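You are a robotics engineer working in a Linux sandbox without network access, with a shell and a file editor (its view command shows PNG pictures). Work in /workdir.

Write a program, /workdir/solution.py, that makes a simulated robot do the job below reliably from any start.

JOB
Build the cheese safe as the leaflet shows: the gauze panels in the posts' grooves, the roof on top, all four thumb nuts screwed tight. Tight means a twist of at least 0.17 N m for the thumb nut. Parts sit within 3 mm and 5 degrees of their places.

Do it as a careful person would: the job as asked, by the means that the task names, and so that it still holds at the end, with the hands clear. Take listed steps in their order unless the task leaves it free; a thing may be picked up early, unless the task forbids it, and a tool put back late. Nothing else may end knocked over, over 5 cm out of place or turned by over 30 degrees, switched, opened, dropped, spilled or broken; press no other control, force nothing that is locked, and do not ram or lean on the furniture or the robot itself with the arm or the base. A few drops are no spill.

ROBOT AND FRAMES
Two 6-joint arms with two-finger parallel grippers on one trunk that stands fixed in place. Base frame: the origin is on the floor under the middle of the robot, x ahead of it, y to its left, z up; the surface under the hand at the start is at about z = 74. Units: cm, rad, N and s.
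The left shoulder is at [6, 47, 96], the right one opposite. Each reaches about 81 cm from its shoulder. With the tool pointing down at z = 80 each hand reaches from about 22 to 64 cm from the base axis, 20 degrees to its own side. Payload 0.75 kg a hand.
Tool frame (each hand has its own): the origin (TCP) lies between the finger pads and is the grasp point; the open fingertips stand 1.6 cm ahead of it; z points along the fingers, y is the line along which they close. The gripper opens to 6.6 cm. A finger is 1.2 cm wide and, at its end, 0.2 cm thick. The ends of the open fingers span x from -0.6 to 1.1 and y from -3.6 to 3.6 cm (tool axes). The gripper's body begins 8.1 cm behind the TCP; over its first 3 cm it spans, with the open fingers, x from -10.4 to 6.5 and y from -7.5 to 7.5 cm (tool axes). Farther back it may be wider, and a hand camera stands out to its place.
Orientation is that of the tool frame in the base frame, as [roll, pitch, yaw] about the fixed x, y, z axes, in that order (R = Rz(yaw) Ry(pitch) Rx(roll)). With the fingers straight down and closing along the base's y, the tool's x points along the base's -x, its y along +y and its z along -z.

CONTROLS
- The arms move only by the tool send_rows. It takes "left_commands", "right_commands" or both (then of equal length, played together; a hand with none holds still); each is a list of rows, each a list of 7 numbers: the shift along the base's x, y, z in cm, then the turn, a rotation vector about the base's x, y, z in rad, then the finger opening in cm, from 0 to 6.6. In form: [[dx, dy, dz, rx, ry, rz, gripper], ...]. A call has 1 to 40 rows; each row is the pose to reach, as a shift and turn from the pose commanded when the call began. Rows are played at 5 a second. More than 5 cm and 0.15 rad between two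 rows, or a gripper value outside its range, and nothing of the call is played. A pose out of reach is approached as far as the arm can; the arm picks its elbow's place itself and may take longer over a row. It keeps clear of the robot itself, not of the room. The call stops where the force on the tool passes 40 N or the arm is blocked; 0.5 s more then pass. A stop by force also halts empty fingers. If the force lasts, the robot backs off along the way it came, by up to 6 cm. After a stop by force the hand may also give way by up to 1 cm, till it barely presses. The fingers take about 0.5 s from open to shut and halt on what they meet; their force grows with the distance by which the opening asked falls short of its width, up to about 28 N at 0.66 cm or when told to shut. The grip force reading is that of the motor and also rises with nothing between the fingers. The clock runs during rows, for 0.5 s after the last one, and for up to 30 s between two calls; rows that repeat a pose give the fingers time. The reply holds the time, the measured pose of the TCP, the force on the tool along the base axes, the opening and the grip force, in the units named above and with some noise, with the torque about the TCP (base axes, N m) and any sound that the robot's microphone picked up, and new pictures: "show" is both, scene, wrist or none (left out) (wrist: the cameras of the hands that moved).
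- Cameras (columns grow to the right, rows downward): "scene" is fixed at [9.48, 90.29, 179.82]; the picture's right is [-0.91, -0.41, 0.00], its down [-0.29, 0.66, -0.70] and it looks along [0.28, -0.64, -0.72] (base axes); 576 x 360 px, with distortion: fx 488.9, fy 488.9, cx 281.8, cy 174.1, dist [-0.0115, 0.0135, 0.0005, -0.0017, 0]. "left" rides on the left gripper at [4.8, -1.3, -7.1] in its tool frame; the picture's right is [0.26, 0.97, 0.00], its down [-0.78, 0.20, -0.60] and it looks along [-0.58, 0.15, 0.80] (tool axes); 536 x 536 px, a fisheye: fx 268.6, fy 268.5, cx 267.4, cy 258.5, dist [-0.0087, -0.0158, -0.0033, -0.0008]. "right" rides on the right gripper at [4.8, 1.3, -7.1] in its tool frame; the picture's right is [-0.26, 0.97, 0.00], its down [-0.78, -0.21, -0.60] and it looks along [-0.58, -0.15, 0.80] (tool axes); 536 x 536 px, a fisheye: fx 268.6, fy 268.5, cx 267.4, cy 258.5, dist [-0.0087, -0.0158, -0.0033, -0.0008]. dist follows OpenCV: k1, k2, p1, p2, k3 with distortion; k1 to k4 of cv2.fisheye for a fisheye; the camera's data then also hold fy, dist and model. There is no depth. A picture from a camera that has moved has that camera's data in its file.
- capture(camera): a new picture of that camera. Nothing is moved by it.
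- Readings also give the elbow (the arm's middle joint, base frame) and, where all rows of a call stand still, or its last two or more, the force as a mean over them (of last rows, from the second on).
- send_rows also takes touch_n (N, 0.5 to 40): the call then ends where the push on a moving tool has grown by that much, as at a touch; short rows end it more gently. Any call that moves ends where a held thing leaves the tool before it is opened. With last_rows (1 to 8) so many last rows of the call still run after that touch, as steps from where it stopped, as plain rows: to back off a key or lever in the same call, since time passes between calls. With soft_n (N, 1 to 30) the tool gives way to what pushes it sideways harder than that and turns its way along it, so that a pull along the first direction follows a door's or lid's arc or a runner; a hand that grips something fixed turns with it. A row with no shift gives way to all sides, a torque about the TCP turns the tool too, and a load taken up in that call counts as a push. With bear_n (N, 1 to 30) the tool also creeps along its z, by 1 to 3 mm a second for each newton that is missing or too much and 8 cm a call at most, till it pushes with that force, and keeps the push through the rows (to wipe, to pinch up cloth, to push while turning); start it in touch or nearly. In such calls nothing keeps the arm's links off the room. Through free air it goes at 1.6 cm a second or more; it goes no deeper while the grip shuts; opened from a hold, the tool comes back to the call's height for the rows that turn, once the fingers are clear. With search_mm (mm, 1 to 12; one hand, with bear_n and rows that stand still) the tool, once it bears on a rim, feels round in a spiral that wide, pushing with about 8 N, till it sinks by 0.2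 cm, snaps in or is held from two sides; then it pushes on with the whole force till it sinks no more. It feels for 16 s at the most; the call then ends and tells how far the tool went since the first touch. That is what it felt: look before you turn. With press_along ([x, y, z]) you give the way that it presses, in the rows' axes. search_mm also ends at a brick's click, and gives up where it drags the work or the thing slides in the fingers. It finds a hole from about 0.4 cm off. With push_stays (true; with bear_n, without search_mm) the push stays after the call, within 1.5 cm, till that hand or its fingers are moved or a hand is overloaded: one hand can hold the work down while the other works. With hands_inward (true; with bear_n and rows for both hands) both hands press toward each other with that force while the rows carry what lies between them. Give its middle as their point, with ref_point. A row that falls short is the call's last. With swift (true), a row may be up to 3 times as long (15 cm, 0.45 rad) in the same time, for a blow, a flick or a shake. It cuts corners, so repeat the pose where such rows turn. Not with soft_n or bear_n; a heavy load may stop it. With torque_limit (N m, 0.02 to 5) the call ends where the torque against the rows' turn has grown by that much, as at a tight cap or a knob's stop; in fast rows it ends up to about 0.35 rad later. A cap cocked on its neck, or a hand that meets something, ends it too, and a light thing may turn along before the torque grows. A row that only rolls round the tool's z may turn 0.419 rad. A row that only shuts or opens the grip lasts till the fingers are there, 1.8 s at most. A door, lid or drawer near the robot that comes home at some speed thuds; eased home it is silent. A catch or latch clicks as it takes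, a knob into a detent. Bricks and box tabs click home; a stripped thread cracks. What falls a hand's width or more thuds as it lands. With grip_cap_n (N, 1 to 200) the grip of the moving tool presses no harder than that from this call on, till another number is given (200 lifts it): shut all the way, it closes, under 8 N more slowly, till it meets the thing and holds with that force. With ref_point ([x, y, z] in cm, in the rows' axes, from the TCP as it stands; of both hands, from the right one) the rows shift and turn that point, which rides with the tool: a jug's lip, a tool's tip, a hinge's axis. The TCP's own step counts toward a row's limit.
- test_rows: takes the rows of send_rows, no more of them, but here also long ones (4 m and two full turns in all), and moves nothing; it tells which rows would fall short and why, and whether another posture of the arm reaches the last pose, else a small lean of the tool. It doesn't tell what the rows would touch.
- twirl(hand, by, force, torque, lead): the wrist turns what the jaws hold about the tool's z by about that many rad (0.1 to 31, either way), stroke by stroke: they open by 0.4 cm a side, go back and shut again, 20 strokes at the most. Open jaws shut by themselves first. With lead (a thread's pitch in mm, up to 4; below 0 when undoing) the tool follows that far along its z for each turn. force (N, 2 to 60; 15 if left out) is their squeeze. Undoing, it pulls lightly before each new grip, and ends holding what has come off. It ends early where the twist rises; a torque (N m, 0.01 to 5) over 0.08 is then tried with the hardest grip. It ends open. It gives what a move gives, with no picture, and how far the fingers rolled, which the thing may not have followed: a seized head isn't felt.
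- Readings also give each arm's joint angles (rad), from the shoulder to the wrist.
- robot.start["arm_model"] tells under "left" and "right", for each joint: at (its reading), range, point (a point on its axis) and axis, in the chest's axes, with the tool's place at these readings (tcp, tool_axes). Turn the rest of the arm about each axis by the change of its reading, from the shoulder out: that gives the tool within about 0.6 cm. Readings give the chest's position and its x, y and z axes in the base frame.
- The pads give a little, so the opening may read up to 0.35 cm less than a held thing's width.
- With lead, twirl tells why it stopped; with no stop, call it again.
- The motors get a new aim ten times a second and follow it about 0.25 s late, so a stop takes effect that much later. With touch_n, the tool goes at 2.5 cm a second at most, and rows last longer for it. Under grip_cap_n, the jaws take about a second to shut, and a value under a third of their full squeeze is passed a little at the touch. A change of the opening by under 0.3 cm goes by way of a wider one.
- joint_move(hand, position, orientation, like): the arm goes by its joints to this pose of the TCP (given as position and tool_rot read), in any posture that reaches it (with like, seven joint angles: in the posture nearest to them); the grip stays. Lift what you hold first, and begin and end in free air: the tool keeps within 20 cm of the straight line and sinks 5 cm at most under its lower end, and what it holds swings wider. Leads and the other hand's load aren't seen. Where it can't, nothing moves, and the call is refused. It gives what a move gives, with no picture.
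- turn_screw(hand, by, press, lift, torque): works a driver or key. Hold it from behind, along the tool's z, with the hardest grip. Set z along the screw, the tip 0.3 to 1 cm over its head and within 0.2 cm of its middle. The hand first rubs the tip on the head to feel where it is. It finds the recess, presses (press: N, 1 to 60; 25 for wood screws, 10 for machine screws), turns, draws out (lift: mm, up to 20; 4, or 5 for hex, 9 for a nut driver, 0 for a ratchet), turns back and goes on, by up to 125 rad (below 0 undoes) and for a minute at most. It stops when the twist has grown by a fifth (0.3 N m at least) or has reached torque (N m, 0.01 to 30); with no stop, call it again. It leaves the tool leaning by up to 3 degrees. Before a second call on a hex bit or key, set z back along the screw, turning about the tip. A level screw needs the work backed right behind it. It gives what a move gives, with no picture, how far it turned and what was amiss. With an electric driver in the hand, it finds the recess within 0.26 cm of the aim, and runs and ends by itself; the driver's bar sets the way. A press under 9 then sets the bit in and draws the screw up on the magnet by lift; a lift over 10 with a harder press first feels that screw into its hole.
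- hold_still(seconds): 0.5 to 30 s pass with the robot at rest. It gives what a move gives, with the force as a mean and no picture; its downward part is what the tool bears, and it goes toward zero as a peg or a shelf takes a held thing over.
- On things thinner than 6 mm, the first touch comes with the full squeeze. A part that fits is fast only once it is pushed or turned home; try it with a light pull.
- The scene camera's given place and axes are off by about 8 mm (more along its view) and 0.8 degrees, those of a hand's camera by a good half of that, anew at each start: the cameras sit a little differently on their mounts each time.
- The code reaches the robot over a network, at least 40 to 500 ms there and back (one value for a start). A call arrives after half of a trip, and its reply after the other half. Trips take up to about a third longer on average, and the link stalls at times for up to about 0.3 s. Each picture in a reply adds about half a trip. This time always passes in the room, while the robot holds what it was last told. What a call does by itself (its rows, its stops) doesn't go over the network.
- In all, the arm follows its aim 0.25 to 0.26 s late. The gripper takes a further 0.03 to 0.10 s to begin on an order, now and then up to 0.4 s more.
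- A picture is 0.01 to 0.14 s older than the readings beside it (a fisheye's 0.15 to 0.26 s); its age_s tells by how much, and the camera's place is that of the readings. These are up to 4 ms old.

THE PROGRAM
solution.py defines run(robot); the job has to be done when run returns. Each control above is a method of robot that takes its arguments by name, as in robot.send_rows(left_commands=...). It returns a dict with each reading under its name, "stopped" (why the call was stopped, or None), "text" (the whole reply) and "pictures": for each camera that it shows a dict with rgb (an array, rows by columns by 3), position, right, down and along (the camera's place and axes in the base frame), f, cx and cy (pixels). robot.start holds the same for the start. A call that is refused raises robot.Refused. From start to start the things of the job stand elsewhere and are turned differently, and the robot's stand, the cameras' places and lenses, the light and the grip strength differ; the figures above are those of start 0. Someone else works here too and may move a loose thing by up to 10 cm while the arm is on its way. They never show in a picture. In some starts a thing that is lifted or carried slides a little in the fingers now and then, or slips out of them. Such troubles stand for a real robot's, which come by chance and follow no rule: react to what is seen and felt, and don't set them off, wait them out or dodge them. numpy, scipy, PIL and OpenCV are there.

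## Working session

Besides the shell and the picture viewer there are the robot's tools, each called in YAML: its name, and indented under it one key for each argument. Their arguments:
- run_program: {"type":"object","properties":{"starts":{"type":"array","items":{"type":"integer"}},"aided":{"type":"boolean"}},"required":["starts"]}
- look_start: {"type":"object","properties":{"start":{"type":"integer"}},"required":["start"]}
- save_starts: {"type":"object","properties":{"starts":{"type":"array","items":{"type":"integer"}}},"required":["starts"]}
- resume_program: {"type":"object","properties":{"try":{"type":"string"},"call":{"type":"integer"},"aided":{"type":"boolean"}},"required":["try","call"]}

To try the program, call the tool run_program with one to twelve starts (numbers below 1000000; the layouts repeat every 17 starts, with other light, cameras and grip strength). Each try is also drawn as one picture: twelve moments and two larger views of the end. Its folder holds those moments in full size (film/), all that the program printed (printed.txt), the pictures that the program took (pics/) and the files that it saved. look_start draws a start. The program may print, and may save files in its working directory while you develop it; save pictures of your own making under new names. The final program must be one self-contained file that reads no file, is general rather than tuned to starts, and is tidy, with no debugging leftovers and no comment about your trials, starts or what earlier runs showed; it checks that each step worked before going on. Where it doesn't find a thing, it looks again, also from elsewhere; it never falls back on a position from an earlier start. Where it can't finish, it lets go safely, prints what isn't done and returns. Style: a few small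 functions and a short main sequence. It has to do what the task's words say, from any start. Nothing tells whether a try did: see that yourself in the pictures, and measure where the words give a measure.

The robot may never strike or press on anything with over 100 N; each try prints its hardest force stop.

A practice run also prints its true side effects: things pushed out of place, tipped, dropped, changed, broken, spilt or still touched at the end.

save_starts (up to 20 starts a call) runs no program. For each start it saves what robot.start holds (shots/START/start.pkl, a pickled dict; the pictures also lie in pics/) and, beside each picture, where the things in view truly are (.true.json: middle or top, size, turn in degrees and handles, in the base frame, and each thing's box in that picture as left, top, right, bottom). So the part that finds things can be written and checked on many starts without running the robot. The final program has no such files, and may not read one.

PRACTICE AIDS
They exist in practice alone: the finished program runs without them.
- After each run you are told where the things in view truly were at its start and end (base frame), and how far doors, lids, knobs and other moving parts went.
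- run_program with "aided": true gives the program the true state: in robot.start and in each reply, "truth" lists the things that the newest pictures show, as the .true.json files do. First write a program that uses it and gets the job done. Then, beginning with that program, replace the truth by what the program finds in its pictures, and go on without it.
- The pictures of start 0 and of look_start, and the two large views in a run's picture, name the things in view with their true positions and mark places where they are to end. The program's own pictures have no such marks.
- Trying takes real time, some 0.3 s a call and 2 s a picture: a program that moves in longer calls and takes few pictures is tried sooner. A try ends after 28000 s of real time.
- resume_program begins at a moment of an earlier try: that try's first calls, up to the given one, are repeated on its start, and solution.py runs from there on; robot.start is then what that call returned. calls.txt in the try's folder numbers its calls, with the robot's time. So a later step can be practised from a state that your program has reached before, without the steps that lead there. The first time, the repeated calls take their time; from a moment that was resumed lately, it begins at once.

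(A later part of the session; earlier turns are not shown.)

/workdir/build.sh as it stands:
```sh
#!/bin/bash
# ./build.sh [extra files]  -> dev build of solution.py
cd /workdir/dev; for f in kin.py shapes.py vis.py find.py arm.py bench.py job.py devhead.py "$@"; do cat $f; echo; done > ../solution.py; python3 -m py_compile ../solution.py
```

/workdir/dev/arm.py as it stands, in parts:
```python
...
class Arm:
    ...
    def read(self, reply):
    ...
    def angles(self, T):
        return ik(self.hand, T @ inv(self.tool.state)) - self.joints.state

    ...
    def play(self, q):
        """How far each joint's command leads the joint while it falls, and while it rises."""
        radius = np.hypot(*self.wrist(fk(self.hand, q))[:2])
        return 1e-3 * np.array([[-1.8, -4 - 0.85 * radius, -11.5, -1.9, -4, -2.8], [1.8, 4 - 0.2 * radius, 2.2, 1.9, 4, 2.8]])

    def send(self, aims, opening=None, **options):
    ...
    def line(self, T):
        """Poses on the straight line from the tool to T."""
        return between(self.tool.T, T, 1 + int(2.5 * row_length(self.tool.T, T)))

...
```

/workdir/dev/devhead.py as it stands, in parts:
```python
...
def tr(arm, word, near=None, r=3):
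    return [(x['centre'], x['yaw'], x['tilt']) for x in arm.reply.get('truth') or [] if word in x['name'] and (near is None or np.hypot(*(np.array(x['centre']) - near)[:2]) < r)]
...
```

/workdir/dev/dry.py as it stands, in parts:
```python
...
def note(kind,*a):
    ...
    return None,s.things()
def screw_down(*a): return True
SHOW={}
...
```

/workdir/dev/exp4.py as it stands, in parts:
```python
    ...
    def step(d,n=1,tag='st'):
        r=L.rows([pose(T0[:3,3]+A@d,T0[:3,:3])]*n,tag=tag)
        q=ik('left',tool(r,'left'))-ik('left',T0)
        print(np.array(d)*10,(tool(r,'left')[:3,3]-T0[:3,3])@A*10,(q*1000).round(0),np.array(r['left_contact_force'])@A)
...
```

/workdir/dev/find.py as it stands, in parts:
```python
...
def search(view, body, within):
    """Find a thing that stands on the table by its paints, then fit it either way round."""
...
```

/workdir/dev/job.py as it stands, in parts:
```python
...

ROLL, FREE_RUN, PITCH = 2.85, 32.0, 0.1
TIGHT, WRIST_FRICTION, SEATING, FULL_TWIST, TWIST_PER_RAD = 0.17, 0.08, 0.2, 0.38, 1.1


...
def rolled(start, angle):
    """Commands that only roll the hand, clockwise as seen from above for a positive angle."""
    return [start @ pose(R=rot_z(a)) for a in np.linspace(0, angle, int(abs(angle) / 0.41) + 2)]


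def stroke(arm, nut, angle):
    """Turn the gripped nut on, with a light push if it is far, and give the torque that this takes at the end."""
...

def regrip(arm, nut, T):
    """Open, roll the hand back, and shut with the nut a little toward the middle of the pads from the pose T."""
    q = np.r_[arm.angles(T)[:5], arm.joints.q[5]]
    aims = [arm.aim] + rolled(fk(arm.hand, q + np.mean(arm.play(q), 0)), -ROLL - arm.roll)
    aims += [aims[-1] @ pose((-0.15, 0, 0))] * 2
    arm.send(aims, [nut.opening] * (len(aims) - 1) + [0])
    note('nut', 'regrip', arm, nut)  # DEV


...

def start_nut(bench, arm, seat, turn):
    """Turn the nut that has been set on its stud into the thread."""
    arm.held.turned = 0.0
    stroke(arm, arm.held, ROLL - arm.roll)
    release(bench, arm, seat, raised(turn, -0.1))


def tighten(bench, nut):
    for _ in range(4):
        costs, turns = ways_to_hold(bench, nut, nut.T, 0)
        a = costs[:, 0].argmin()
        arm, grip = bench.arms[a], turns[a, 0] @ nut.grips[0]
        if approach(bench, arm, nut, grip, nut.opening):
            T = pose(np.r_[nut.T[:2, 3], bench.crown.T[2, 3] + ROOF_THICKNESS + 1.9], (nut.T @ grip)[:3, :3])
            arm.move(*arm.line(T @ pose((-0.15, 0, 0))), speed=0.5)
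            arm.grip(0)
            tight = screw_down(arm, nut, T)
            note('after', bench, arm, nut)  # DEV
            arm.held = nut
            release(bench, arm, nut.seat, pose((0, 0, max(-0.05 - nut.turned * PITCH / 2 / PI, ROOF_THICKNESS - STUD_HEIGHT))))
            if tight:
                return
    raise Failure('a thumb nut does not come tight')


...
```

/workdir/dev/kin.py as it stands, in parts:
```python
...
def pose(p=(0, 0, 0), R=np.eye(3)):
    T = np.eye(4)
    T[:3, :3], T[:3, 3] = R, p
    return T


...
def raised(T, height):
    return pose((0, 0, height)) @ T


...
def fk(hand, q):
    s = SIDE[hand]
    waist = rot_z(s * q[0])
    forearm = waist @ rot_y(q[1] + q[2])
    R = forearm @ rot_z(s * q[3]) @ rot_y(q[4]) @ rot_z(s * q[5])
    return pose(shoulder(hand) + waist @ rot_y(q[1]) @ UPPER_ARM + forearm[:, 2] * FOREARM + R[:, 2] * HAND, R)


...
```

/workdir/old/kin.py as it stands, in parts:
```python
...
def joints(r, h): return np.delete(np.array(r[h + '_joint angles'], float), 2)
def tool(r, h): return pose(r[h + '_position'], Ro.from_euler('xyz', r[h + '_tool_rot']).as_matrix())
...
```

```bash
cd /workdir; grep -v '  view' runs/027_start69/trace.txt | sed -E 's/ gf [0-9.]+//; s/roof \[\(\[([^]]*)\], ([-0-9.]+), 0\)\]/R \1 \2/; s/stroke/s/; s/ +/ /g' | cut -c1-175 | awk 'NR>10'
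```

```text
c11 t698 s 35.24 tz 0.27 roll -1.386 lead6 15 gap 2.19 tool [ 0.04 -0.15 1.14] [5.7, 6.1, 2.7] nut ([36.2, -3.5, 87.4], 81.0) R 32.9, 6.5, 87.7 -109.0
c12 t700 s 35.25 tz 0.31 roll -1.373 lead6 22 gap 2.19 tool [ 0.03 -0.15 1.13] [8.0, 9.6, 4.6] nut ([36.2, -3.5, 87.4], 81.0) R 32.9, 6.5, 87.7 -109.0
c12 t700 tight True
c14 t703 placed [-0.03 -0.01 -0.00|0 0 -0] 0.80 74
c18 t715 s 5.65 tz 0.05 roll 2.846 lead6 4 gap 2.32 tool [ 0.04 -0.05 1.25] [-3.5, -10.3, -1.4] nut ([24.0, 0.8, 87.9], 44.0) R 32.9, 6.6, 87.7 -109.0
c19 t720 regrip tz -0.05 roll -2.846 lead6 -3 gap 2.21 tool [-0.04 -0.03 1.44] [-1.2, -2.5, -0.3] nut ([23.9, 0.6, 87.8], 45.0) R 32.8, 6.5, 87.7 -109.0
c20 t724 s 11.33 tz 0.02 roll 2.838 lead6 12 gap 2.21 tool [-0.05 -0.09 1.38] [-2.1, -3.7, 0.0] nut ([23.9, 0.5, 87.8], 79.0) R 32.8, 6.5, 87.7 -109.0
c21 t728 regrip tz -0.04 roll -2.843 lead6 -6 gap 2.20 tool [0.02 0. 1.53] [0.3, 2.5, 1.4] nut ([23.8, 0.5, 87.8], 84.0) R 32.8, 6.5, 87.7 -109.0
c22 t732 s 17.02 tz -0.01 roll 2.841 lead6 9 gap 2.21 tool [-0.03 -0.13 1.5 ] [-6.6, -17.5, -6.8] nut ([23.9, 0.4, 87.7], 120.0) R 32.9, 6.5, 87.7 -108.0
c23 t737 regrip tz -0.04 roll -2.843 lead6 -7 gap 2.32 tool [0.01 0.07 1.63] [2.3, 5.0, 3.8] nut ([23.8, 0.6, 87.7], 122.0) R 32.8, 6.5, 87.7 -109.0
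c24 t740 s 22.69 tz 0.10 roll 2.835 lead6 14 gap 2.24 tool [ 0.05 -0.01 1.56] [-3.4, -8.3, -4.5] nut ([23.9, 0.4, 87.6], 163.0) R 32.7, 6.5, 87.7 -108.0
c25 t745 regrip tz -0.03 roll -2.840 lead6 -9 gap 2.33 tool [0.05 0.04 1.53] [0.8, 0.3, 2.8] nut ([23.8, 0.6, 87.6], 164.0) R 32.7, 6.5, 87.7 -108.0
c26 t749 s 28.37 tz -0.06 roll 2.841 lead6 9 gap 2.30 tool [ 0.02 -0.01 1.46] [-4.4, -9.4, -4.7] nut ([23.9, 0.5, 87.5], 202.0) R 32.7, 6.5, 87.7 -108.0
c27 t754 regrip tz -0.05 roll -2.841 lead6 -9 gap 2.40 tool [-0.02 0.04 1.44] [0.8, -1.3, 3.2] nut ([23.9, 0.6, 87.5], 203.0) R 32.7, 6.5, 87.7 -108.0
c28 t756 s 31.99 tz -0.01 roll 0.775 lead6 9 gap 2.40 tool [-0.02 0.04 1.37] [-3.6, -8.7, -3.9] nut ([24.0, 0.7, 87.4], -3.0) R 32.8, 6.5, 87.7 -109.0
c29 t757 s 32.17 tz 0.04 roll 0.956 lead6 -2 gap 2.40 tool [-0.02 0.02 1.37] [0.2, 0.3, -0.5] nut ([24.0, 0.7, 87.4], -15.0) R 32.8, 6.5, 87.7 -108.0
c30 t758 s 32.34 tz 0.08 roll 1.120 lead6 4 gap 2.40 tool [-0.01 0.01 1.36] [-1.7, -2.6, -2.0] nut ([24.0, 0.6, 87.4], -24.0) R 32.8, 6.5, 87.7 -108.0
c31 t760 s 32.50 tz 0.06 roll 1.286 lead6 8 gap 2.40 tool [-0.01 0. 1.37] [-1.8, -2.3, -2.1] nut ([24.0, 0.6, 87.4], -33.0) R 32.8, 6.5, 87.7 -108.0
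c32 t761 s 32.68 tz 0.10 roll 1.461 lead6 3 gap 2.40 tool [-0.01 -0.01 1.36] [-0.2, -0.4, -0.3] nut ([24.0, 0.6, 87.4], -43.0) R 32.8, 6.5, 87.7 -108.0
c33 t762 s 32.85 tz 0.07 roll 1.631 lead6 3 gap 2.40 tool [-0. -0.02 1.38] [-1.1, -2.2, -1.1] nut ([24.0, 0.6, 87.4], -53.0) R 32.7, 6.5, 87.7 -108.0
c34 t763 s 33.02 tz 0.06 roll 1.805 lead6 -0 gap 2.40 tool [-0. -0.02 1.38] [-2.8, -6.6, -3.6] nut ([24.0, 0.6, 87.4], -63.0) R 32.7, 6.5, 87.7 -108.0
c35 t764 s 33.19 tz 0.07 roll 1.976 lead6 -1 gap 2.40 tool [-0.01 -0.02 1.38] [-2.8, -7.4, -4.0] nut ([24.0, 0.5, 87.4], 287.0) R 32.7, 6.5, 87.7 -108.0
c36 t765 s 33.36 tz 0.10 roll 2.140 lead6 5 gap 2.40 tool [-0.02 -0.02 1.38] [0.5, 1.4, 0.5] nut ([24.0, 0.5, 87.4], 278.0) R 32.7, 6.5, 87.7 -108.0
c37 t766 s 33.53 tz 0.07 roll 2.316 lead6 -2 gap 2.40 tool [-0.02 -0.01 1.38] [-2.3, -7.4, -4.5] nut ([23.9, 0.5, 87.4], 268.0) R 32.7, 6.5, 87.7 -108.0
c38 t767 s 33.70 tz 0.13 roll 2.480 lead6 4 gap 2.40 tool [-0.02 0. 1.37] [0.5, 2.6, 0.4] nut ([23.9, 0.5, 87.4], 258.0) R 32.7, 6.5, 87.7 -108.0
c39 t772 regrip tz -0.03 roll -2.843 lead6 -6 gap 2.29 tool [0.06 0.04 1.36] [-1.8, -7.4, 1.3] nut ([23.9, 0.6, 87.4], 259.0) R 32.7, 6.5, 87.7 -108.0
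c40 t772 s 33.85 tz 0.07 roll -2.687 lead6 7 gap 2.29 tool [0.07 0.03 1.36] [-3.3, -7.4, 1.1] nut ([23.9, 0.6, 87.4], 250.0) R 32.7, 6.5, 87.7 -108.0
c41 t774 s 34.02 tz 0.08 roll -2.523 lead6 13 gap 2.29 tool [0.07 0.01 1.36] [-3.0, -8.5, 0.1] nut ([23.9, 0.6, 87.4], 241.0) R 32.7, 6.5, 87.7 -108.0
c42 t775 s 34.19 tz 0.14 roll -2.348 lead6 9 gap 2.29 tool [0.07 0.01 1.35] [4.0, 8.7, 7.0] nut ([23.9, 0.6, 87.4], 231.0) R 32.7, 6.5, 87.7 -108.0
c43 t776 s 34.36 tz 0.11 roll -2.183 lead6 13 gap 2.22 tool [0.14 0. 1.33] [6.9, 14.6, 10.5] nut ([23.9, 0.6, 87.4], 227.0) R 32.7, 6.5, 87.7 -108.0
c44 t777 s 34.52 tz 0.21 roll -2.014 lead6 15 gap 2.22 tool [ 0.15 -0.03 1.32] [6.7, 13.8, 10.2] nut ([23.9, 0.6, 87.4], 219.0) R 32.7, 6.5, 87.7 -108.0
c45 t778 s 34.68 tz 0.26 roll -1.863 lead6 19 gap 2.22 tool [ 0.15 -0.04 1.31] [6.9, 14.6, 9.2] nut ([23.9, 0.6, 87.4], 213.0) R 32.7, 6.5, 87.7 -108.0
c46 t779 s 34.69 tz 0.33 roll -1.848 lead6 24 gap 2.22 tool [ 0.14 -0.05 1.3 ] [1.8, 1.9, 3.8] nut ([23.9, 0.6, 87.4], 212.0) R 32.7, 6.5, 87.7 -108.0
c48 t781 nut in tool [-0.07 0.04 1.74 1. ] 0.74
c51 t786 nut in tool [0.23 0.03 1.65 1. ] 0.75
c52 t788 s 34.73 tz 0.28 roll -1.788 lead6 22 gap 2.21 tool [-0.13 0.07 1.05] [5.2, 9.0, -0.5] nut ([23.9, 0.5, 87.4], 209.0) R 32.6, 6.4, 87.8 -108.0
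c53 t789 s 34.79 tz 0.36 roll -1.732 lead6 26 gap 2.21 tool [-0.13 0.07 1.1 ] [4.9, 7.7, -1.0] nut ([23.9, 0.5, 87.4], 206.0) R 32.6, 6.4, 87.8 -108.0
c54 t790 s 34.83 tz 0.47 roll -1.684 lead6 38 gap 2.21 tool [-0.13 0.07 1.12] [6.0, 12.0, -1.0] nut ([23.9, 0.5, 87.4], 204.0) R 32.7, 6.4, 87.8 -108.0
c55 t791 s 34.89 tz 0.54 roll -1.627 lead6 41 gap 2.21 tool [-0.12 0.07 1.13] [5.8, 10.8, -1.3] nut ([23.9, 0.5, 87.4], 200.0) roof [([32.7, 6.4, 87.8], -108.0, 1)]
c56 t792 s 34.95 tz 0.62 roll -1.571 lead6 46 gap 2.22 tool [-0.13 0.07 1.15] [6.9, 13.4, 1.2] nut ([23.9, 0.5, 87.4], 198.0) roof [([32.7, 6.4, 87.8], -108.0, 1)]
c57 t793 nut in tool [0.21 0.05 1.7 1. ] 0.73
c59 t798 placed [0.09 -0.10 -0.00|0 0 -0] 0.67 67
c64 t816 s 5.58 tz 0.04 roll 2.837 lead6 -13 gap 2.34 tool [ 0.2 -0.11 1.23] [-9.9, 8.3, -3.2] nut ([41.6, 12.5, 87.9], 227.0) R 32.7, 6.5, 87.7 -108.0
c65 t820 regrip tz -0.01 roll -2.848 lead6 1 gap 2.38 tool [0.08 0.12 0.99] [13.0, -12.3, 1.2] nut ([41.5, 12.6, 87.8], 227.0) R 32.7, 6.5, 87.7 -108.0
c66 t824 s 11.28 tz 0.00 roll 2.843 lead6 -7 gap 2.38 tool [0.12 0.03 1. ] [1.4, -1.7, 0.9] nut ([41.6, 12.6, 87.8], 261.0) R 32.6, 6.5, 87.7 -108.0
c67 t829 regrip tz -0.03 roll -2.846 lead6 3 gap 2.38 tool [0.04 0.14 1.05] [7.6, -8.2, -0.1] nut ([41.5, 12.6, 87.8], 263.0) R 32.6, 6.5, 87.7 -108.0
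c68 t833 s 16.96 tz 0.05 roll 2.840 lead6 -11 gap 2.37 tool [0.06 0.14 1.02] [-4.2, 4.5, -0.3] nut ([41.6, 12.7, 87.7], -65.0) R 32.6, 6.5, 87.7 -108.0
c69 t838 regrip tz -0.03 roll -2.845 lead6 4 gap 2.25 tool [0.12 0.02 1.24] [12.6, -10.9, 0.4] nut ([41.5, 12.6, 87.7], -63.0) R 32.6, 6.5, 87.7 -108.0
c70 t841 s 22.65 tz 0.02 roll 2.840 lead6 -11 gap 2.24 tool [0.14 0.01 1.21] [0.3, 0.6, -0.5] nut ([41.5, 12.6, 87.6], -30.0) R 32.6, 6.5, 87.7 -108.0
c71 t846 regrip tz -0.05 roll -2.845 lead6 4 gap 2.25 tool [0.03 0.01 1.3 ] [13.5, -13.6, 0.1] nut ([41.4, 12.7, 87.6], -26.0) R 32.6, 6.5, 87.7 -108.0
c72 t849 s 28.33 tz 0.03 roll 2.836 lead6 -14 gap 2.20 tool [ 0.08 -0.01 1.27] [-3.0, 3.2, 0.5] nut ([41.5, 12.7, 87.5], 10.0) R 32.6, 6.5, 87.7 -108.0
c73 t854 regrip tz -0.02 roll -2.847 lead6 2 gap 2.34 tool [-0.02 0.05 1.41] [1.3, -1.0, 1.0] nut ([41.4, 12.6, 87.5], 11.0) R 32.6, 6.5, 87.7 -108.0
c74 t857 s 31.99 tz 0.03 roll 0.819 lead6 -7 gap 2.34 tool [ 0.04 -0.02 1.32] [8.6, -7.9, 4.3] nut ([41.4, 12.7, 87.4], 163.0) R 32.6, 6.5, 87.7 -108.0
c75 t858 s 32.17 tz 0.05 roll 0.992 lead6 -5 gap 2.34 tool [ 0.04 -0.03 1.32] [-3.6, 3.1, 0.3] nut ([41.4, 12.7, 87.4], 153.0) R 32.6, 6.5, 87.7 -108.0
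c76 t859 s 32.33 tz 0.06 roll 1.161 lead6 -6 gap 2.34 tool [ 0.02 -0.02 1.32] [-1.8, 0.9, -0.1] nut ([41.4, 12.7, 87.4], 144.0) R 32.6, 6.5, 87.7 -108.0
c77 t860 s 32.51 tz 0.03 roll 1.335 lead6 -2 gap 2.34 tool [ 0.02 -0.02 1.32] [-1.7, 1.4, -0.6] nut ([41.5, 12.7, 87.4], 134.0) R 32.6, 6.5, 87.7 -108.0
c78 t861 s 32.68 tz 0.04 roll 1.509 lead6 2 gap 2.34 tool [ 0.01 -0.01 1.32] [-2.4, 1.8, -0.2] nut ([41.5, 12.7, 87.4], 124.0) R 32.6, 6.5, 87.7 -108.0
c79 t862 s 32.85 tz 0.04 roll 1.673 lead6 -4 gap 2.34 tool [-0. -0. 1.31] [-3.6, 2.0, 0.4] nut ([41.5, 12.7, 87.4], 114.0) R 32.6, 6.5, 87.7 -108.0
c80 t863 s 33.01 tz 0.10 roll 1.841 lead6 -6 gap 2.33 tool [-0.03 0.01 1.34] [-11.8, 10.9, -1.6] nut ([41.4, 12.7, 87.4], 105.0) R 32.6, 6.5, 87.7 -108.0
c81 t864 s 33.19 tz 0.10 roll 2.020 lead6 3 gap 2.33 tool [-0.03 0.01 1.35] [-8.4, 6.5, -0.6] nut ([41.4, 12.7, 87.4], 95.0) R 32.6, 6.5, 87.7 -108.0
c82 t866 s 33.36 tz 0.01 roll 2.189 lead6 2 gap 2.33 tool [-0.03 0.02 1.35] [-5.3, 4.4, -0.6] nut ([41.5, 12.7, 87.4], 86.0) R 32.6, 6.5, 87.7 -108.0
c83 t867 s 33.53 tz 0.00 roll 2.361 lead6 4 gap 2.24 tool [-0.03 0.04 1.36] [-5.2, 3.5, 0.1] nut ([41.5, 12.7, 87.4], 81.0) R 32.6, 6.5, 87.7 -108.0
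c84 t871 regrip tz -0.08 roll -2.846 lead6 3 gap 2.38 tool [0.05 0.09 1.39] [12.8, -12.3, 1.8] nut ([41.5, 12.7, 87.4], 81.0) R 32.6, 6.5, 87.7 -108.0
c85 t872 s 33.69 tz 0.08 roll -2.688 lead6 -9 gap 2.38 tool [0.05 0.1 1.39] [6.0, -5.7, -0.1] nut ([41.5, 12.7, 87.4], 72.0) R 32.6, 6.5, 87.7 -108.0
c86 t873 s 33.86 tz 0.09 roll -2.523 lead6 -14 gap 2.38 tool [0.06 0.11 1.39] [2.4, -2.6, 0.8] nut ([41.5, 12.7, 87.4], 63.0) R 32.6, 6.6, 87.7 -108.0
c87 t874 s 34.03 tz 0.13 roll -2.352 lead6 -13 gap 2.38 tool [0.06 0.11 1.4 ] [4.2, -3.5, -0.1] nut ([41.5, 12.7, 87.4], 53.0) R 32.6, 6.6, 87.7 -108.0
c88 t876 s 34.20 tz 0.20 roll -2.182 lead6 -13 gap 2.38 tool [0.07 0.11 1.4 ] [-0.1, -0.6, 0.3] nut ([41.5, 12.7, 87.4], 43.0) R 32.6, 6.6, 87.7 -108.0
c89 t876 s 34.36 tz 0.26 roll -2.021 lead6 -22 gap 2.38 tool [0.08 0.1 1.41] [5.5, -4.7, -0.9] nut ([41.5, 12.7, 87.4], 34.0) R 32.6, 6.6, 87.7 -108.0
c90 t878 s 34.47 tz 0.29 roll -1.915 lead6 -25 gap 2.38 tool [0.09 0.1 1.42] [6.3, -6.6, -0.7] nut ([41.5, 12.7, 87.4], 28.0) R 32.6, 6.6, 87.7 -108.0
c91 t879 s 34.49 tz 0.34 roll -1.893 lead6 -23 gap 2.38 tool [0.09 0.1 1.42] [9.4, -8.8, -0.4] nut ([41.5, 12.7, 87.4], 27.0) R 32.6, 6.6, 87.7 -108.0
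c93 t881 nut in tool [ 0.04 -0.03 2.07 1. ] 0.71
c96 t886 nut in tool [0.28 0.02 1.71 1. ] 0.64
c97 t888 s 34.52 tz 0.35 roll -1.838 lead6 -30 gap 2.36 tool [0.28 0.13 1.07] [-6.4, 3.9, 2.1] nut ([41.5, 12.7, 87.4], 25.0) R 32.6, 6.6, 87.7 -108.0
c98 t890 s 34.58 tz 0.38 roll -1.778 lead6 -30 gap 2.37 tool [0.31 0.14 1.06] [2.0, -2.6, 6.3] nut ([41.5, 12.7, 87.4], 22.0) R 32.6, 6.6, 87.7 -108.0
c99 t891 s 34.64 tz 0.35 roll -1.717 lead6 -30 gap 2.38 tool [0.35 0.17 1.08] [1.2, 0.3, 5.0] nut ([41.5, 12.7, 87.4], 22.0) R 32.6, 6.6, 87.7 -108.0
c100 t892 s 34.70 tz 0.34 roll -1.658 lead6 -31 gap 2.39 tool [0.39 0.19 1.08] [-3.4, 2.5, 1.8] nut ([41.5, 12.7, 87.4], 22.0) R 32.6, 6.6, 87.7 -108.0
c101 t893 s 34.78 tz 0.24 roll -1.586 lead6 -18 gap 2.39 tool [0.49 0.23 1.08] [0.5, 0.5, 4.7] nut ([41.5, 12.7, 87.4], 21.0) R 32.6, 6.6, 87.7 -108.0
c102 t894 s 34.84 tz 0.21 roll -1.527 lead6 -19 gap 2.37 tool [0.55 0.24 1.07] [3.7, -2.0, 4.1] nut ([41.5, 12.7, 87.4], 21.0) R 32.6, 6.6, 87.7 -108.0
c103 t895 s 34.90 tz 0.19 roll -1.461 lead6 -13 gap 2.36 tool [0.58 0.26 1.04] [4.5, -2.0, 5.1] nut ([41.5, 12.7, 87.4], 21.0) R 32.6, 6.6, 87.7 -108.0
c104 t896 s 34.97 tz 0.06 roll -1.392 lead6 -4 gap 2.33 tool [0.55 0.22 1.04] [-2.2, 2.8, 1.4] nut ([41.5, 12.7, 87.4], 21.0) R 32.6, 6.6, 87.7 -108.0
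c105 t897 s 35.03 tz -0.02 roll -1.330 lead6 -2 gap 2.25 tool [0.59 0.22 1.03] [7.7, -4.9, 5.6] nut ([41.5, 12.7, 87.4], 21.0) R 32.6, 6.6, 87.7 -108.0
c106 t898 s 35.08 tz 0.18 roll -1.282 lead6 -14 gap 2.23 tool [0.56 0.17 1.04] [-2.3, 3.3, 0.7] nut ([41.5, 12.7, 87.4], 21.0) R 32.6, 6.6, 87.7 -108.0
c107 t899 s 35.13 tz 0.33 roll -1.236 lead6 -28 gap 2.22 tool [0.56 0.16 1.04] [-2.1, 1.0, 2.7] nut ([41.4, 12.7, 87.4], 21.0) R 32.6, 6.6, 87.7 -108.0
c108 t900 s 35.18 tz 0.46 roll -1.182 lead6 -35 gap 2.22 tool [0.56 0.15 1.05] [-1.9, 2.2, 1.6] nut ([41.4, 12.7, 87.4], 20.0) R 32.6, 6.6, 87.7 -108.0
c109 t901 s 35.24 tz 0.56 roll -1.123 lead6 -35 gap 2.25 tool [0.57 0.14 1.05] [-4.3, 3.9, -0.5] nut ([41.4, 12.8, 87.4], 17.0) R 32.6, 6.6, 87.7 -108.0
c110 t902 s 35.29 tz 0.58 roll -1.069 lead6 -41 gap 2.25 tool [0.58 0.13 1.06] [1.3, -1.1, 1.5] nut ([41.4, 12.8, 87.4], 15.0) R 32.6, 6.6, 87.7 -108.0
c111 t903 nut in tool [0.52 0.02 1.7 1. ] 0.63
c113 t908 placed [-0.04 -0.11 0.00|0 -0 -0] 0.71 85
c117 t920 s 5.89 tz 0.00 roll 2.843 lead6 -7 gap 2.28 tool [0.19 0.01 1.23] [1.1, -0.1, -1.6] nut ([29.0, 16.8, 87.8], 238.0) R 32.6, 6.6, 87.7 -108.0
c118 t925 regrip tz -0.05 roll -2.845 lead6 4 gap 2.19 tool [0.1 0.08 1.29] [3.8, -4.5, 0.0] nut ([29.0, 16.8, 87.8], 238.0) R 32.6, 6.6, 87.7 -108.0
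c119 t929 s 11.58 tz -0.01 roll 2.846 lead6 -4 gap 2.19 tool [0.15 0.05 1.22] [2.3, -4.5, 0.0] nut ([29.1, 16.8, 87.8], 272.0) R 32.6, 6.6, 87.7 -108.0
c120 t934 regrip tz -0.01 roll -2.849 lead6 -0 gap 2.34 tool [0.07 0.08 1.26] [4.3, -4.2, 1.1] nut ([29.0, 16.8, 87.8], 273.0) R 32.6, 6.6, 87.7 -108.0
c121 t938 s 17.27 tz 0.04 roll 2.841 lead6 -9 gap 2.33 tool [0.12 0.1 1.2 ] [0.2, -1.6, -0.3] nut ([29.1, 16.8, 87.7], -51.0) R 32.6, 6.6, 87.7 -108.0
c122 t943 regrip tz -0.04 roll -2.848 lead6 1 gap 2.40 tool [0.12 0.12 1.29] [3.0, -4.9, 0.1] nut ([29.0, 16.8, 87.7], -51.0) R 32.6, 6.6, 87.7 -108.0
c123 t946 s 22.97 tz 0.01 roll 2.844 lead6 -7 gap 2.40 tool [0.19 0.08 1.21] [0.9, -2.7, 0.8] nut ([29.2, 16.8, 87.6], -17.0) R 32.7, 6.6, 87.7 -108.0
c124 t952 regrip tz -0.09 roll -2.847 lead6 2 gap 2.35 tool [0.11 0.13 1.3 ] [4.4, -4.6, 0.6] nut ([29.1, 16.8, 87.6], -17.0) R 32.6, 6.6, 87.7 -108.0
c125 t956 s 28.65 tz 0.04 roll 2.838 lead6 -13 gap 2.35 tool [0.19 0.17 1.24] [1.6, -1.6, 1.4] nut ([29.2, 16.9, 87.5], 17.0) R 32.7, 6.6, 87.7 -108.0
c126 t961 regrip tz -0.06 roll -2.844 lead6 5 gap 2.25 tool [0.15 0.07 1.33] [1.6, -0.4, 0.0] nut ([29.1, 16.8, 87.5], 17.0) R 32.6, 6.7, 87.7 -108.0
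c127 t963 s 31.99 tz -0.01 roll 0.495 lead6 -11 gap 2.25 tool [0.17 0.03 1.28] [1.8, -3.1, 1.7] nut ([29.1, 16.8, 87.4], 185.0) R 32.7, 6.7, 87.7 -108.0
c128 t964 s 32.17 tz 0.05 roll 0.672 lead6 -3 gap 2.25 tool [0.17 0.03 1.28] [2.8, -4.2, 2.3] nut ([29.1, 16.8, 87.4], 175.0) R 32.6, 6.7, 87.7 -108.0
c129 t965 s 32.34 tz 0.06 roll 0.840 lead6 -5 gap 2.25 tool [0.17 0.03 1.28] [2.1, -2.1, 3.9] nut ([29.1, 16.8, 87.4], 165.0) R 32.6, 6.7, 87.7 -108.0
c130 t966 s 32.51 tz 0.02 roll 1.014 lead6 -1 gap 2.25 tool [0.17 0.04 1.28] [-2.5, 1.7, 0.2] nut ([29.1, 16.8, 87.4], 156.0) R 32.6, 6.7, 87.7 -108.0
c131 t968 s 32.68 tz 0.07 roll 1.184 lead6 -2 gap 2.25 tool [0.16 0.04 1.27] [2.3, -3.8, 2.3] nut ([29.1, 16.8, 87.4], 146.0) R 32.6, 6.7, 87.7 -108.0
c132 t969 s 32.84 tz 0.08 roll 1.348 lead6 -7 gap 2.25 tool [0.16 0.05 1.27] [1.3, -2.2, 0.7] nut ([29.1, 16.8, 87.4], 136.0) R 32.6, 6.7, 87.7 -108.0
c133 t970 s 33.02 tz 0.09 roll 1.523 lead6 -2 gap 2.25 tool [0.16 0.05 1.27] [2.2, -3.1, 2.3] nut ([29.1, 16.8, 87.4], 126.0) R 32.6, 6.7, 87.7 -108.0
c134 t971 s 33.18 tz 0.10 roll 1.689 lead6 -7 gap 2.25 tool [0.16 0.06 1.26] [1.8, -1.4, 1.9] nut ([29.1, 16.8, 87.4], 117.0) R 32.6, 6.7, 87.7 -108.0
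c135 t972 s 33.35 tz 0.10 roll 1.856 lead6 -9 gap 2.21 tool [0.16 0.06 1.26] [1.7, -1.8, 1.5] nut ([29.1, 16.8, 87.4], 107.0) R 32.6, 6.7, 87.7 -108.0
c136 t973 s 33.52 tz 0.18 roll 2.026 lead6 -10 gap 2.21 tool [0.17 0.07 1.26] [2.9, -4.0, 1.8] nut ([29.1, 16.8, 87.4], 97.0) R 32.6, 6.7, 87.7 -108.0
c137 t974 s 33.69 tz 0.11 roll 2.196 lead6 -9 gap 2.21 tool [0.18 0.07 1.25] [3.0, -3.0, 1.4] nut ([29.1, 16.8, 87.4], 88.0) R 32.6, 6.7, 87.7 -108.0
c138 t975 s 33.86 tz 0.14 roll 2.367 lead6 -8 gap 2.21 tool [0.18 0.07 1.25] [2.3, -3.4, 2.1] nut ([29.1, 16.8, 87.4], 78.0) R 32.7, 6.7, 87.7 -108.0
c139 t980 regrip tz -0.07 roll -2.844 lead6 5 gap 2.38 tool [0.16 0.05 1.41] [2.5, -3.2, 0.2] nut ([29.0, 16.8, 87.4], 78.0) R 32.6, 6.7, 87.7 -108.0
c140 t981 s 34.01 tz 0.17 roll -2.701 lead6 -22 gap 2.38 tool [0.16 0.05 1.4 ] [4.8, -6.0, 4.8] nut ([29.1, 16.8, 87.4], 70.0) R 32.6, 6.7, 87.7 -108.0
c141 t982 s 34.17 tz 0.29 roll -2.539 lead6 -30 gap 2.38 tool [0.16 0.05 1.4 ] [5.3, -6.4, 4.2] nut ([29.1, 16.8, 87.4], 61.0) R 32.6, 6.7, 87.7 -108.0
c142 t983 s 34.26 tz 0.25 roll -2.450 lead6 -23 gap 2.39 tool [0.17 0.04 1.39] [4.5, -8.5, 2.6] nut ([29.1, 16.8, 87.4], 58.0) R 32.6, 6.7, 87.7 -108.0
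c143 t984 s 34.28 tz 0.29 roll -2.424 lead6 -17 gap 2.39 tool [0.16 0.05 1.39] [1.6, -4.3, 1.1] nut ([29.1, 16.8, 87.4], 58.0) R 32.6, 6.7, 87.7 -108.0
c145 t987 nut in tool [-0.01 0.05 1.96 1. ] 0.64
c148 t992 nut in tool [0.22 0.03 1.86 1. ] 0.38
c149 t994 s 34.32 tz 0.33 roll -2.358 lead6 -22 gap 2.38 tool [0.16 0.28 1.26] [6.9, -9.6, -0.4] nut ([29.1, 16.8, 87.4], 58.0) R 32.6, 6.7, 87.7 -108.0
c150 t995 s 34.38 tz 0.20 roll -2.295 lead6 -19 gap 2.38 tool [0.18 0.33 1.26] [6.7, -7.7, 0.1] nut ([29.1, 16.8, 87.4], 58.0) R 32.6, 6.7, 87.7 -108.0
c151 t996 s 34.45 tz 0.11 roll -2.229 lead6 -13 gap 2.36 tool [0.23 0.36 1.27] [2.0, -1.3, -0.4] nut ([29.1, 16.8, 87.4], 57.0) R 32.6, 6.7, 87.7 -108.0
c152 t998 s 34.51 tz 0.03 roll -2.165 lead6 -9 gap 2.34 tool [0.25 0.38 1.28] [6.6, -7.8, -0.1] nut ([29.1, 16.8, 87.4], 57.0) R 32.6, 6.7, 87.7 -108.0
c153 t999 s 34.59 tz -0.06 roll -2.093 lead6 3 gap 2.22 tool [0.27 0.45 1.31] [2.5, -0.8, -0.9] nut ([29.0, 16.8, 87.4], 57.0) R 32.6, 6.7, 87.7 -107.0
c154 t1000 s 34.63 tz 0.08 roll -2.049 lead6 -13 gap 2.21 tool [0.3 0.43 1.31] [8.0, -7.9, 1.1] nut ([29.0, 16.9, 87.4], 57.0) R 32.6, 6.7, 87.7 -107.0
c155 t1001 s 34.68 tz 0.40 roll -2.003 lead6 -27 gap 2.21 tool [0.3 0.43 1.31] [0.1, 1.8, -1.6] nut ([29.0, 16.8, 87.4], 56.0) R 32.6, 6.7, 87.7 -107.0
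c156 t1002 s 34.73 tz 0.41 roll -1.949 lead6 -33 gap 2.21 tool [0.3 0.42 1.31] [8.7, -8.4, 0.0] nut ([29.0, 16.9, 87.4], 54.0) R 32.6, 6.7, 87.7 -107.0
c157 t1003 s 34.79 tz 0.49 roll -1.894 lead6 -38 gap 2.23 tool [0.31 0.42 1.31] [3.4, -2.4, -2.0] nut ([29.0, 16.9, 87.4], 52.0) R 32.6, 6.7, 87.7 -107.0
c158 t1004 s 34.85 tz 0.57 roll -1.834 lead6 -38 gap 2.23 tool [0.32 0.42 1.31] [3.0, -3.1, -0.1] nut ([29.0, 16.9, 87.4], 49.0) R 32.6, 6.7, 87.7 -107.0
c159 t1005 s 34.91 tz 0.60 roll -1.774 lead6 -38 gap 2.24 tool [0.33 0.43 1.32] [3.6, -2.2, -1.1] nut ([28.9, 16.9, 87.4], 46.0) R 32.5, 6.8, 87.7 -107.0
c160 t1006 s 34.96 tz 0.57 roll -1.717 lead6 -41 gap 2.24 tool [0.35 0.43 1.33] [2.3, -0.9, -2.9] nut ([28.9, 16.9, 87.4], 44.0) R 32.5, 6.8, 87.7 -107.0
c161 t1007 s 35.03 tz 0.48 roll -1.648 lead6 -32 gap 2.32 tool [0.41 0.47 1.34] [7.1, -6.2, 0.0] nut ([28.9, 16.9, 87.4], 44.0) R 32.5, 6.8, 87.7 -107.0
c162 t1008 s 35.09 tz 0.52 roll -1.590 lead6 -34 gap 2.32 tool [0.43 0.49 1.35] [4.6, -2.4, -2.1] nut ([28.8, 16.9, 87.4], 44.0) R 32.5, 6.8, 87.7 -107.0
c163 t1009 nut in tool [0.8 0.03 1.88 1. ] 0.56
c165 t1014 placed [0.01 -0.08 0.00|0 0 -0] 0.64 73
c170 t1032 s 35.39 tz 0.44 roll -2.858 lead6 26 gap 2.22 tool [-0.06 -0.13 1.41] [7.9, 9.3, 10.9] nut ([36.2, -3.1, 87.4], 76.0) R 32.5, 6.8, 87.7 -107.0
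c171 t1033 s 35.44 tz 0.43 roll -2.809 lead6 22 gap 2.25 tool [-0.03 -0.11 1.37] [9.3, 10.2, 14.0] nut ([36.2, -3.1, 87.4], 74.0) R 32.5, 6.8, 87.7 -107.0
c172 t1034 s 35.46 tz 0.50 roll -2.795 lead6 28 gap 2.25 tool [-0.03 -0.11 1.37] [6.6, 8.3, 11.8] nut ([36.2, -3.1, 87.4], 74.0) R 32.5, 6.8, 87.7 -107.0
c174 t1036 nut in tool [0.25 0.12 1.85 1. ] 0.79
c177 t1041 nut in tool [0.38 0.01 1.7 1. ] 0.72
c178 t1043 s 35.48 tz 0.47 roll -2.747 lead6 33 gap 2.26 tool [-0.36 -0.26 1.13] [-6.3, -6.9, -3.2] nut ([36.1, -3.2, 87.4], 72.0) R 32.4, 6.8, 87.7 -107.0
c179 t1044 s 35.54 tz 0.58 roll -2.688 lead6 34 gap 2.26 tool [-0.35 -0.24 1.14] [10.9, 15.0, -0.4] nut ([36.1, -3.2, 87.4], 69.0) R 32.4, 6.8, 87.7 -107.0
c180 t1045 s 35.61 tz 0.49 roll -2.623 lead6 29 gap 2.30 tool [-0.46 -0.24 1.17] [5.6, 8.2, 0.4] nut ([36.0, -3.2, 87.4], 68.0) R 32.4, 6.8, 87.7 -108.0
c181 t1046 s 35.66 tz 0.49 roll -2.566 lead6 32 gap 2.32 tool [-0.46 -0.23 1.18] [6.9, 11.5, -0.2] nut ([36.0, -3.2, 87.4], 68.0) R 32.4, 6.8, 87.7 -108.0
c182 t1047 s 35.73 tz 0.47 roll -2.504 lead6 30 gap 2.37 tool [-0.43 -0.21 1.19] [6.7, 13.2, 0.1] nut ([36.0, -3.2, 87.4], 68.0) R 32.4, 6.8, 87.7 -108.0
c183 t1048 s 35.79 tz 0.37 roll -2.440 lead6 26 gap 2.38 tool [-0.45 -0.2 1.2 ] [-5.8, -6.9, -3.9] nut ([36.0, -3.2, 87.4], 67.0) R 32.4, 6.8, 87.7 -108.0
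c184 t1049 s 35.86 tz 0.33 roll -2.374 lead6 20 gap 2.38 tool [-0.56 -0.17 1.26] [-2.7, -3.1, -1.2] nut ([35.9, -3.2, 87.5], 67.0) R 32.3, 6.8, 87.7 -108.0
c185 t1050 s 35.92 tz 0.28 roll -2.314 lead6 20 gap 2.38 tool [-0.54 -0.16 1.26] [0.7, 2.0, -0.2] nut ([35.9, -3.2, 87.5], 67.0) R 32.3, 6.8, 87.7 -108.0
c186 t1052 s 35.99 tz 0.23 roll -2.244 lead6 9 gap 2.37 tool [-0.53 -0.14 1.27] [1.7, 3.1, 0.3] nut ([35.9, -3.2, 87.5], 67.0) R 32.3, 6.8, 87.7 -108.0
c187 t1053 s 36.05 tz 0.18 roll -2.182 lead6 8 gap 2.34 tool [-0.53 -0.13 1.3 ] [0.1, 3.0, -1.2] nut ([35.9, -3.2, 87.5], 67.0) R 32.3, 6.8, 87.7 -108.0
c188 t1054 s 36.11 tz 0.11 roll -2.120 lead6 6 gap 2.37 tool [-0.53 -0.11 1.35] [1.4, 2.0, -4.9] nut ([35.9, -3.2, 87.5], 67.0) R 32.3, 6.8, 87.8 -108.0
c189 t1055 s 36.18 tz 0.01 roll -2.055 lead6 1 gap 2.29 tool [-0.48 -0.11 1.35] [-4.4, -5.7, -9.4] nut ([35.9, -3.2, 87.5], 67.0) R 32.3, 6.8, 87.8 -108.0
c190 t1056 s 36.25 tz -0.21 roll -1.985 lead6 -9 gap 2.26 tool [-0.44 -0.1 1.38] [-4.6, -4.7, -9.6] nut ([35.9, -3.2, 87.5], 67.0) R 32.3, 6.8, 87.8 -108.0
c191 t1057 s 36.29 tz 0.12 roll -1.943 lead6 9 gap 2.21 tool [-0.44 -0.1 1.39] [4.7, 8.6, -4.4] nut ([35.9, -3.2, 87.5], 67.0) R 32.3, 6.8, 87.8 -108.0
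c192 t1058 nut in tool [0.44 0.01 1.95 1. ] 0.43
c194 t1063 placed [0.01 0.09 0.00|-0 -0 0] 0.65 60
```

```bash
cd /workdir
python3 - <<'E'
p='dev/job.py'; s=open(p).read()
a=s.index('def regrip(arm, nut, T):'); b=s.index('def start_nut(')
s=s[:a]+'''def regrip(arm, nut, T, roll):
    """Open, come back to the pose T with the hand at another roll, and shut with the nut toward the middle of the pads."""
    q = np.r_[arm.angles(T)[:5], arm.joints.q[5]]
    aims = [arm.aim] * 2 + rolled(fk(arm.hand, q + np.mean(arm.play(q), 0)), roll - arm.roll)
    aims += [aims[-1] @ OFF_CENTRE] * 2
    arm.send(aims, [nut.opening] * (len(aims) - 1) + [0])
    note('nut', 'regrip', arm, nut)  # DEV


def turn_on(arm, nut):
    """Turn the nut as far as one grip goes: fast while it must run free, then step by step. Gives the torque it bore."""
    torques, borne = [0.0], 0.0
    while borne < FULL_TWIST and arm.roll < ROLL - 0.15 and len(torques) < 40:
        if torques[-1] < borne - 0.07 > 0.15 or sum(t > SEATING for t in torques) > 9 or abs(arm.gap - nut.width) > 0.3:
            break
        angle = 0.07 if max(torques) > SEATING else max(min(FREE_RUN - nut.turned, ROLL - arm.roll), 0.15)
        torques.append(stroke(arm, nut, angle))
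        borne = max(borne, np.mean(torques[-2:]))
    return borne


def screw_down(arm, nut, T):
    """Screw a nut down till it bears well over the twist asked for. Where the pads slip on its knurls, they grip
    anew a little farther on. False if the grip is lost or the nut does not seat."""
    level, seated = T[2, 3], []
    for _ in range(14):
        borne = turn_on(arm, nut)
        seated += [borne] * (borne > SEATING)
        if borne >= FULL_TWIST or len(seated) == 4 or abs(arm.gap - nut.width) > 0.3:
            break
        regrip(arm, nut, T, arm.roll + 0.3 if borne > SEATING and arm.roll < ROLL - 1 else -ROLL)
        T = raised(T, 0.6 * (level - arm.tool.T[2, 3]))
    note('say', 'TWIST', seated, nut.turned)  # DEV
    return max(seated, default=0) > TIGHT + WRIST_FRICTION


'''+s[b:]
s=s.replace("arm.line(T @ pose((-0.15, 0, 0)))","arm.line(T @ OFF_CENTRE)")
s=s.replace("ROLL, FREE_RUN, PITCH = 2.85, 32.0, 0.1\nTIGHT, WRIST_FRICTION, SEATING, FULL_TWIST, TWIST_PER_RAD = 0.17, 0.08, 0.2, 0.38, 1.1\n","ROLL, FREE_RUN, PITCH, OFF_CENTRE = 2.85, 32.7, 0.1, pose((-0.15, 0, 0))\nTIGHT, WRIST_FRICTION, SEATING, FULL_TWIST = 0.17, 0.12, 0.2, 0.41\n")
s=s.replace("seated += [borne] * (borne > SEATING)","seated += [borne] if borne > SEATING else []")
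open(p,'w').write(s)
E
cat > tr.sh <<'E'
# compact trace: tr.sh RUN [pattern]
grep -v '  view\|STATE\| stroke \| regrip ' runs/$1*/trace.txt | sed -E 's/ +/ /g; s/np.float64//g' | grep -E "${2:-.}" | cut -c1-170
E
cat > ts.sh <<'E'
# summary of a run: only unusual things
python3 - "$@" <<'P'
import sys,re,glob
for run in sys.argv[1:]:
  for d in sorted(glob.glob('/workdir/runs/%s*'%run)):
    L=[l.rstrip() for l in open(d+'/trace.txt')]; print('==',d[14:],L[-1].split()[:2]); out=[]; n=0; tq=[]
    for l in L:
        w=l.split(); c=w[0]
        if len(w)<3: continue
        if w[2]=='route':
            if out: out[-1]+='x%d'%n
            out.append('%s %s%s%d%s'%(c,w[3][:2],w[5][0].upper(),float(w[7]),'' if w[-1]=='True' else '*')); n=0
        elif w[2]=='at': n+=1
        elif w[2]=='post' and w[3]=='lean': out[-1]+='(%s)'%w[4]
        elif w[2]=='placed' and float(w[-2])<0.35: out[-1]+='[placed %s]'%w[-2]
        elif w[2]=='stroke' and float(w[5])>0.17: tq.append(w[5][1:])
        elif w[2]=='regrip' and tq: tq.append('|')
        elif w[2]=='TWIST': print('  ',c,'TWIST',w[-1][:5],' '.join(tq)); tq=[]
        elif w[2] in('STOP','SOUND','SLIPPED','slid','site') or w[2]=='search' and int(c[1:])>12: print('  ',re.sub(' +',' ',l)[:150])
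        elif w[2]=='view' and 'LOST' in l and re.search(r'LOST\([^)]*/\d\d',l): print('  ',c,'LOST',re.findall(r'LOST\(([^)]*/\d\d[^)]*)',l)[0][:90])
    print('  ','; '.join(out)+'x%d'%n)
P
E
bash ts.sh 023; sed -i 's/^def screw_down(\*a): return True/def screw_down(*a): return True/' dev/dry.py; python3 dev/dry.py 3; ./build.sh
```

```text
== 023_start69 ['c222', 't768']
   c8 t42 site [32.48+6.48j] [72.12] 9.81 580.81 edge 21.00 [0. 0. 0. 0.] [0.06 0. 0. 0.06]
   c12 t57 slid [-0.05 -0.95 0.03|-0 3 -43] [0.24 -1.30 0.00|-0 -0 -92] 1.35 [-10.1, -18.0, 1.0]
   c13 t60 slid [0.08 0.02 0.07|-0 -4 1] [0.19 -0.18 0.00|0 -0 -17] 1.39 [-8.4, -18.1, 1.8]
   c16 t66 site [32.67+6.51j] [71.5] 9.20 9.20 edge 21.00 [0. 0. 0. 0.] [0.17 0. 0. 0.04]
   c198 t700 STOP stopped in row 35 (right hand): the held thing left the tool; the commanded pose is now the measured one
   c205 t722 STOP stopped in row 18 (right hand): the held thing left the tool; the commanded pose is now the measured one
   c212 t743 STOP stopped in row 21 (right hand): the held thing left the tool; the commanded pose is now the measured one
   c219 t763 STOP stopped in row 17 (right hand): the held thing left the tool; the commanded pose is now the measured one
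   c16 poL24x3; c27 poL0x3; c36 poL0x3; c45 poL0x3; c54 paL10(0.11)x3; c65 paL10(0.08)x3; c77 paL0(0.16)x3; c89 paL0(0.08)x3; c101 roR20x3; c114 nuR0x2; c124 nuR40*x2; c132 nuL0x2; c142 nuR15*x2; c151 nuL0x2; c161 nuR15*x2; c170 nuL0x2
3 (34,6,74 c22 e26) slideR0.00:0 (34,6,74 c21 e26) poL24:5 poL0:1 poL0:1 poL0:0 paL10:3 paL10:2 paL0:1 paL0:1 roR20:3 nuR15*:31 nuR0:14 nuR0:13 nuR15*:23 nuL0:7 nuR15*:23 nuL0:7 | t531 c191 v91 (np.float64(1.7), 'hand left c66 None') 12s
```

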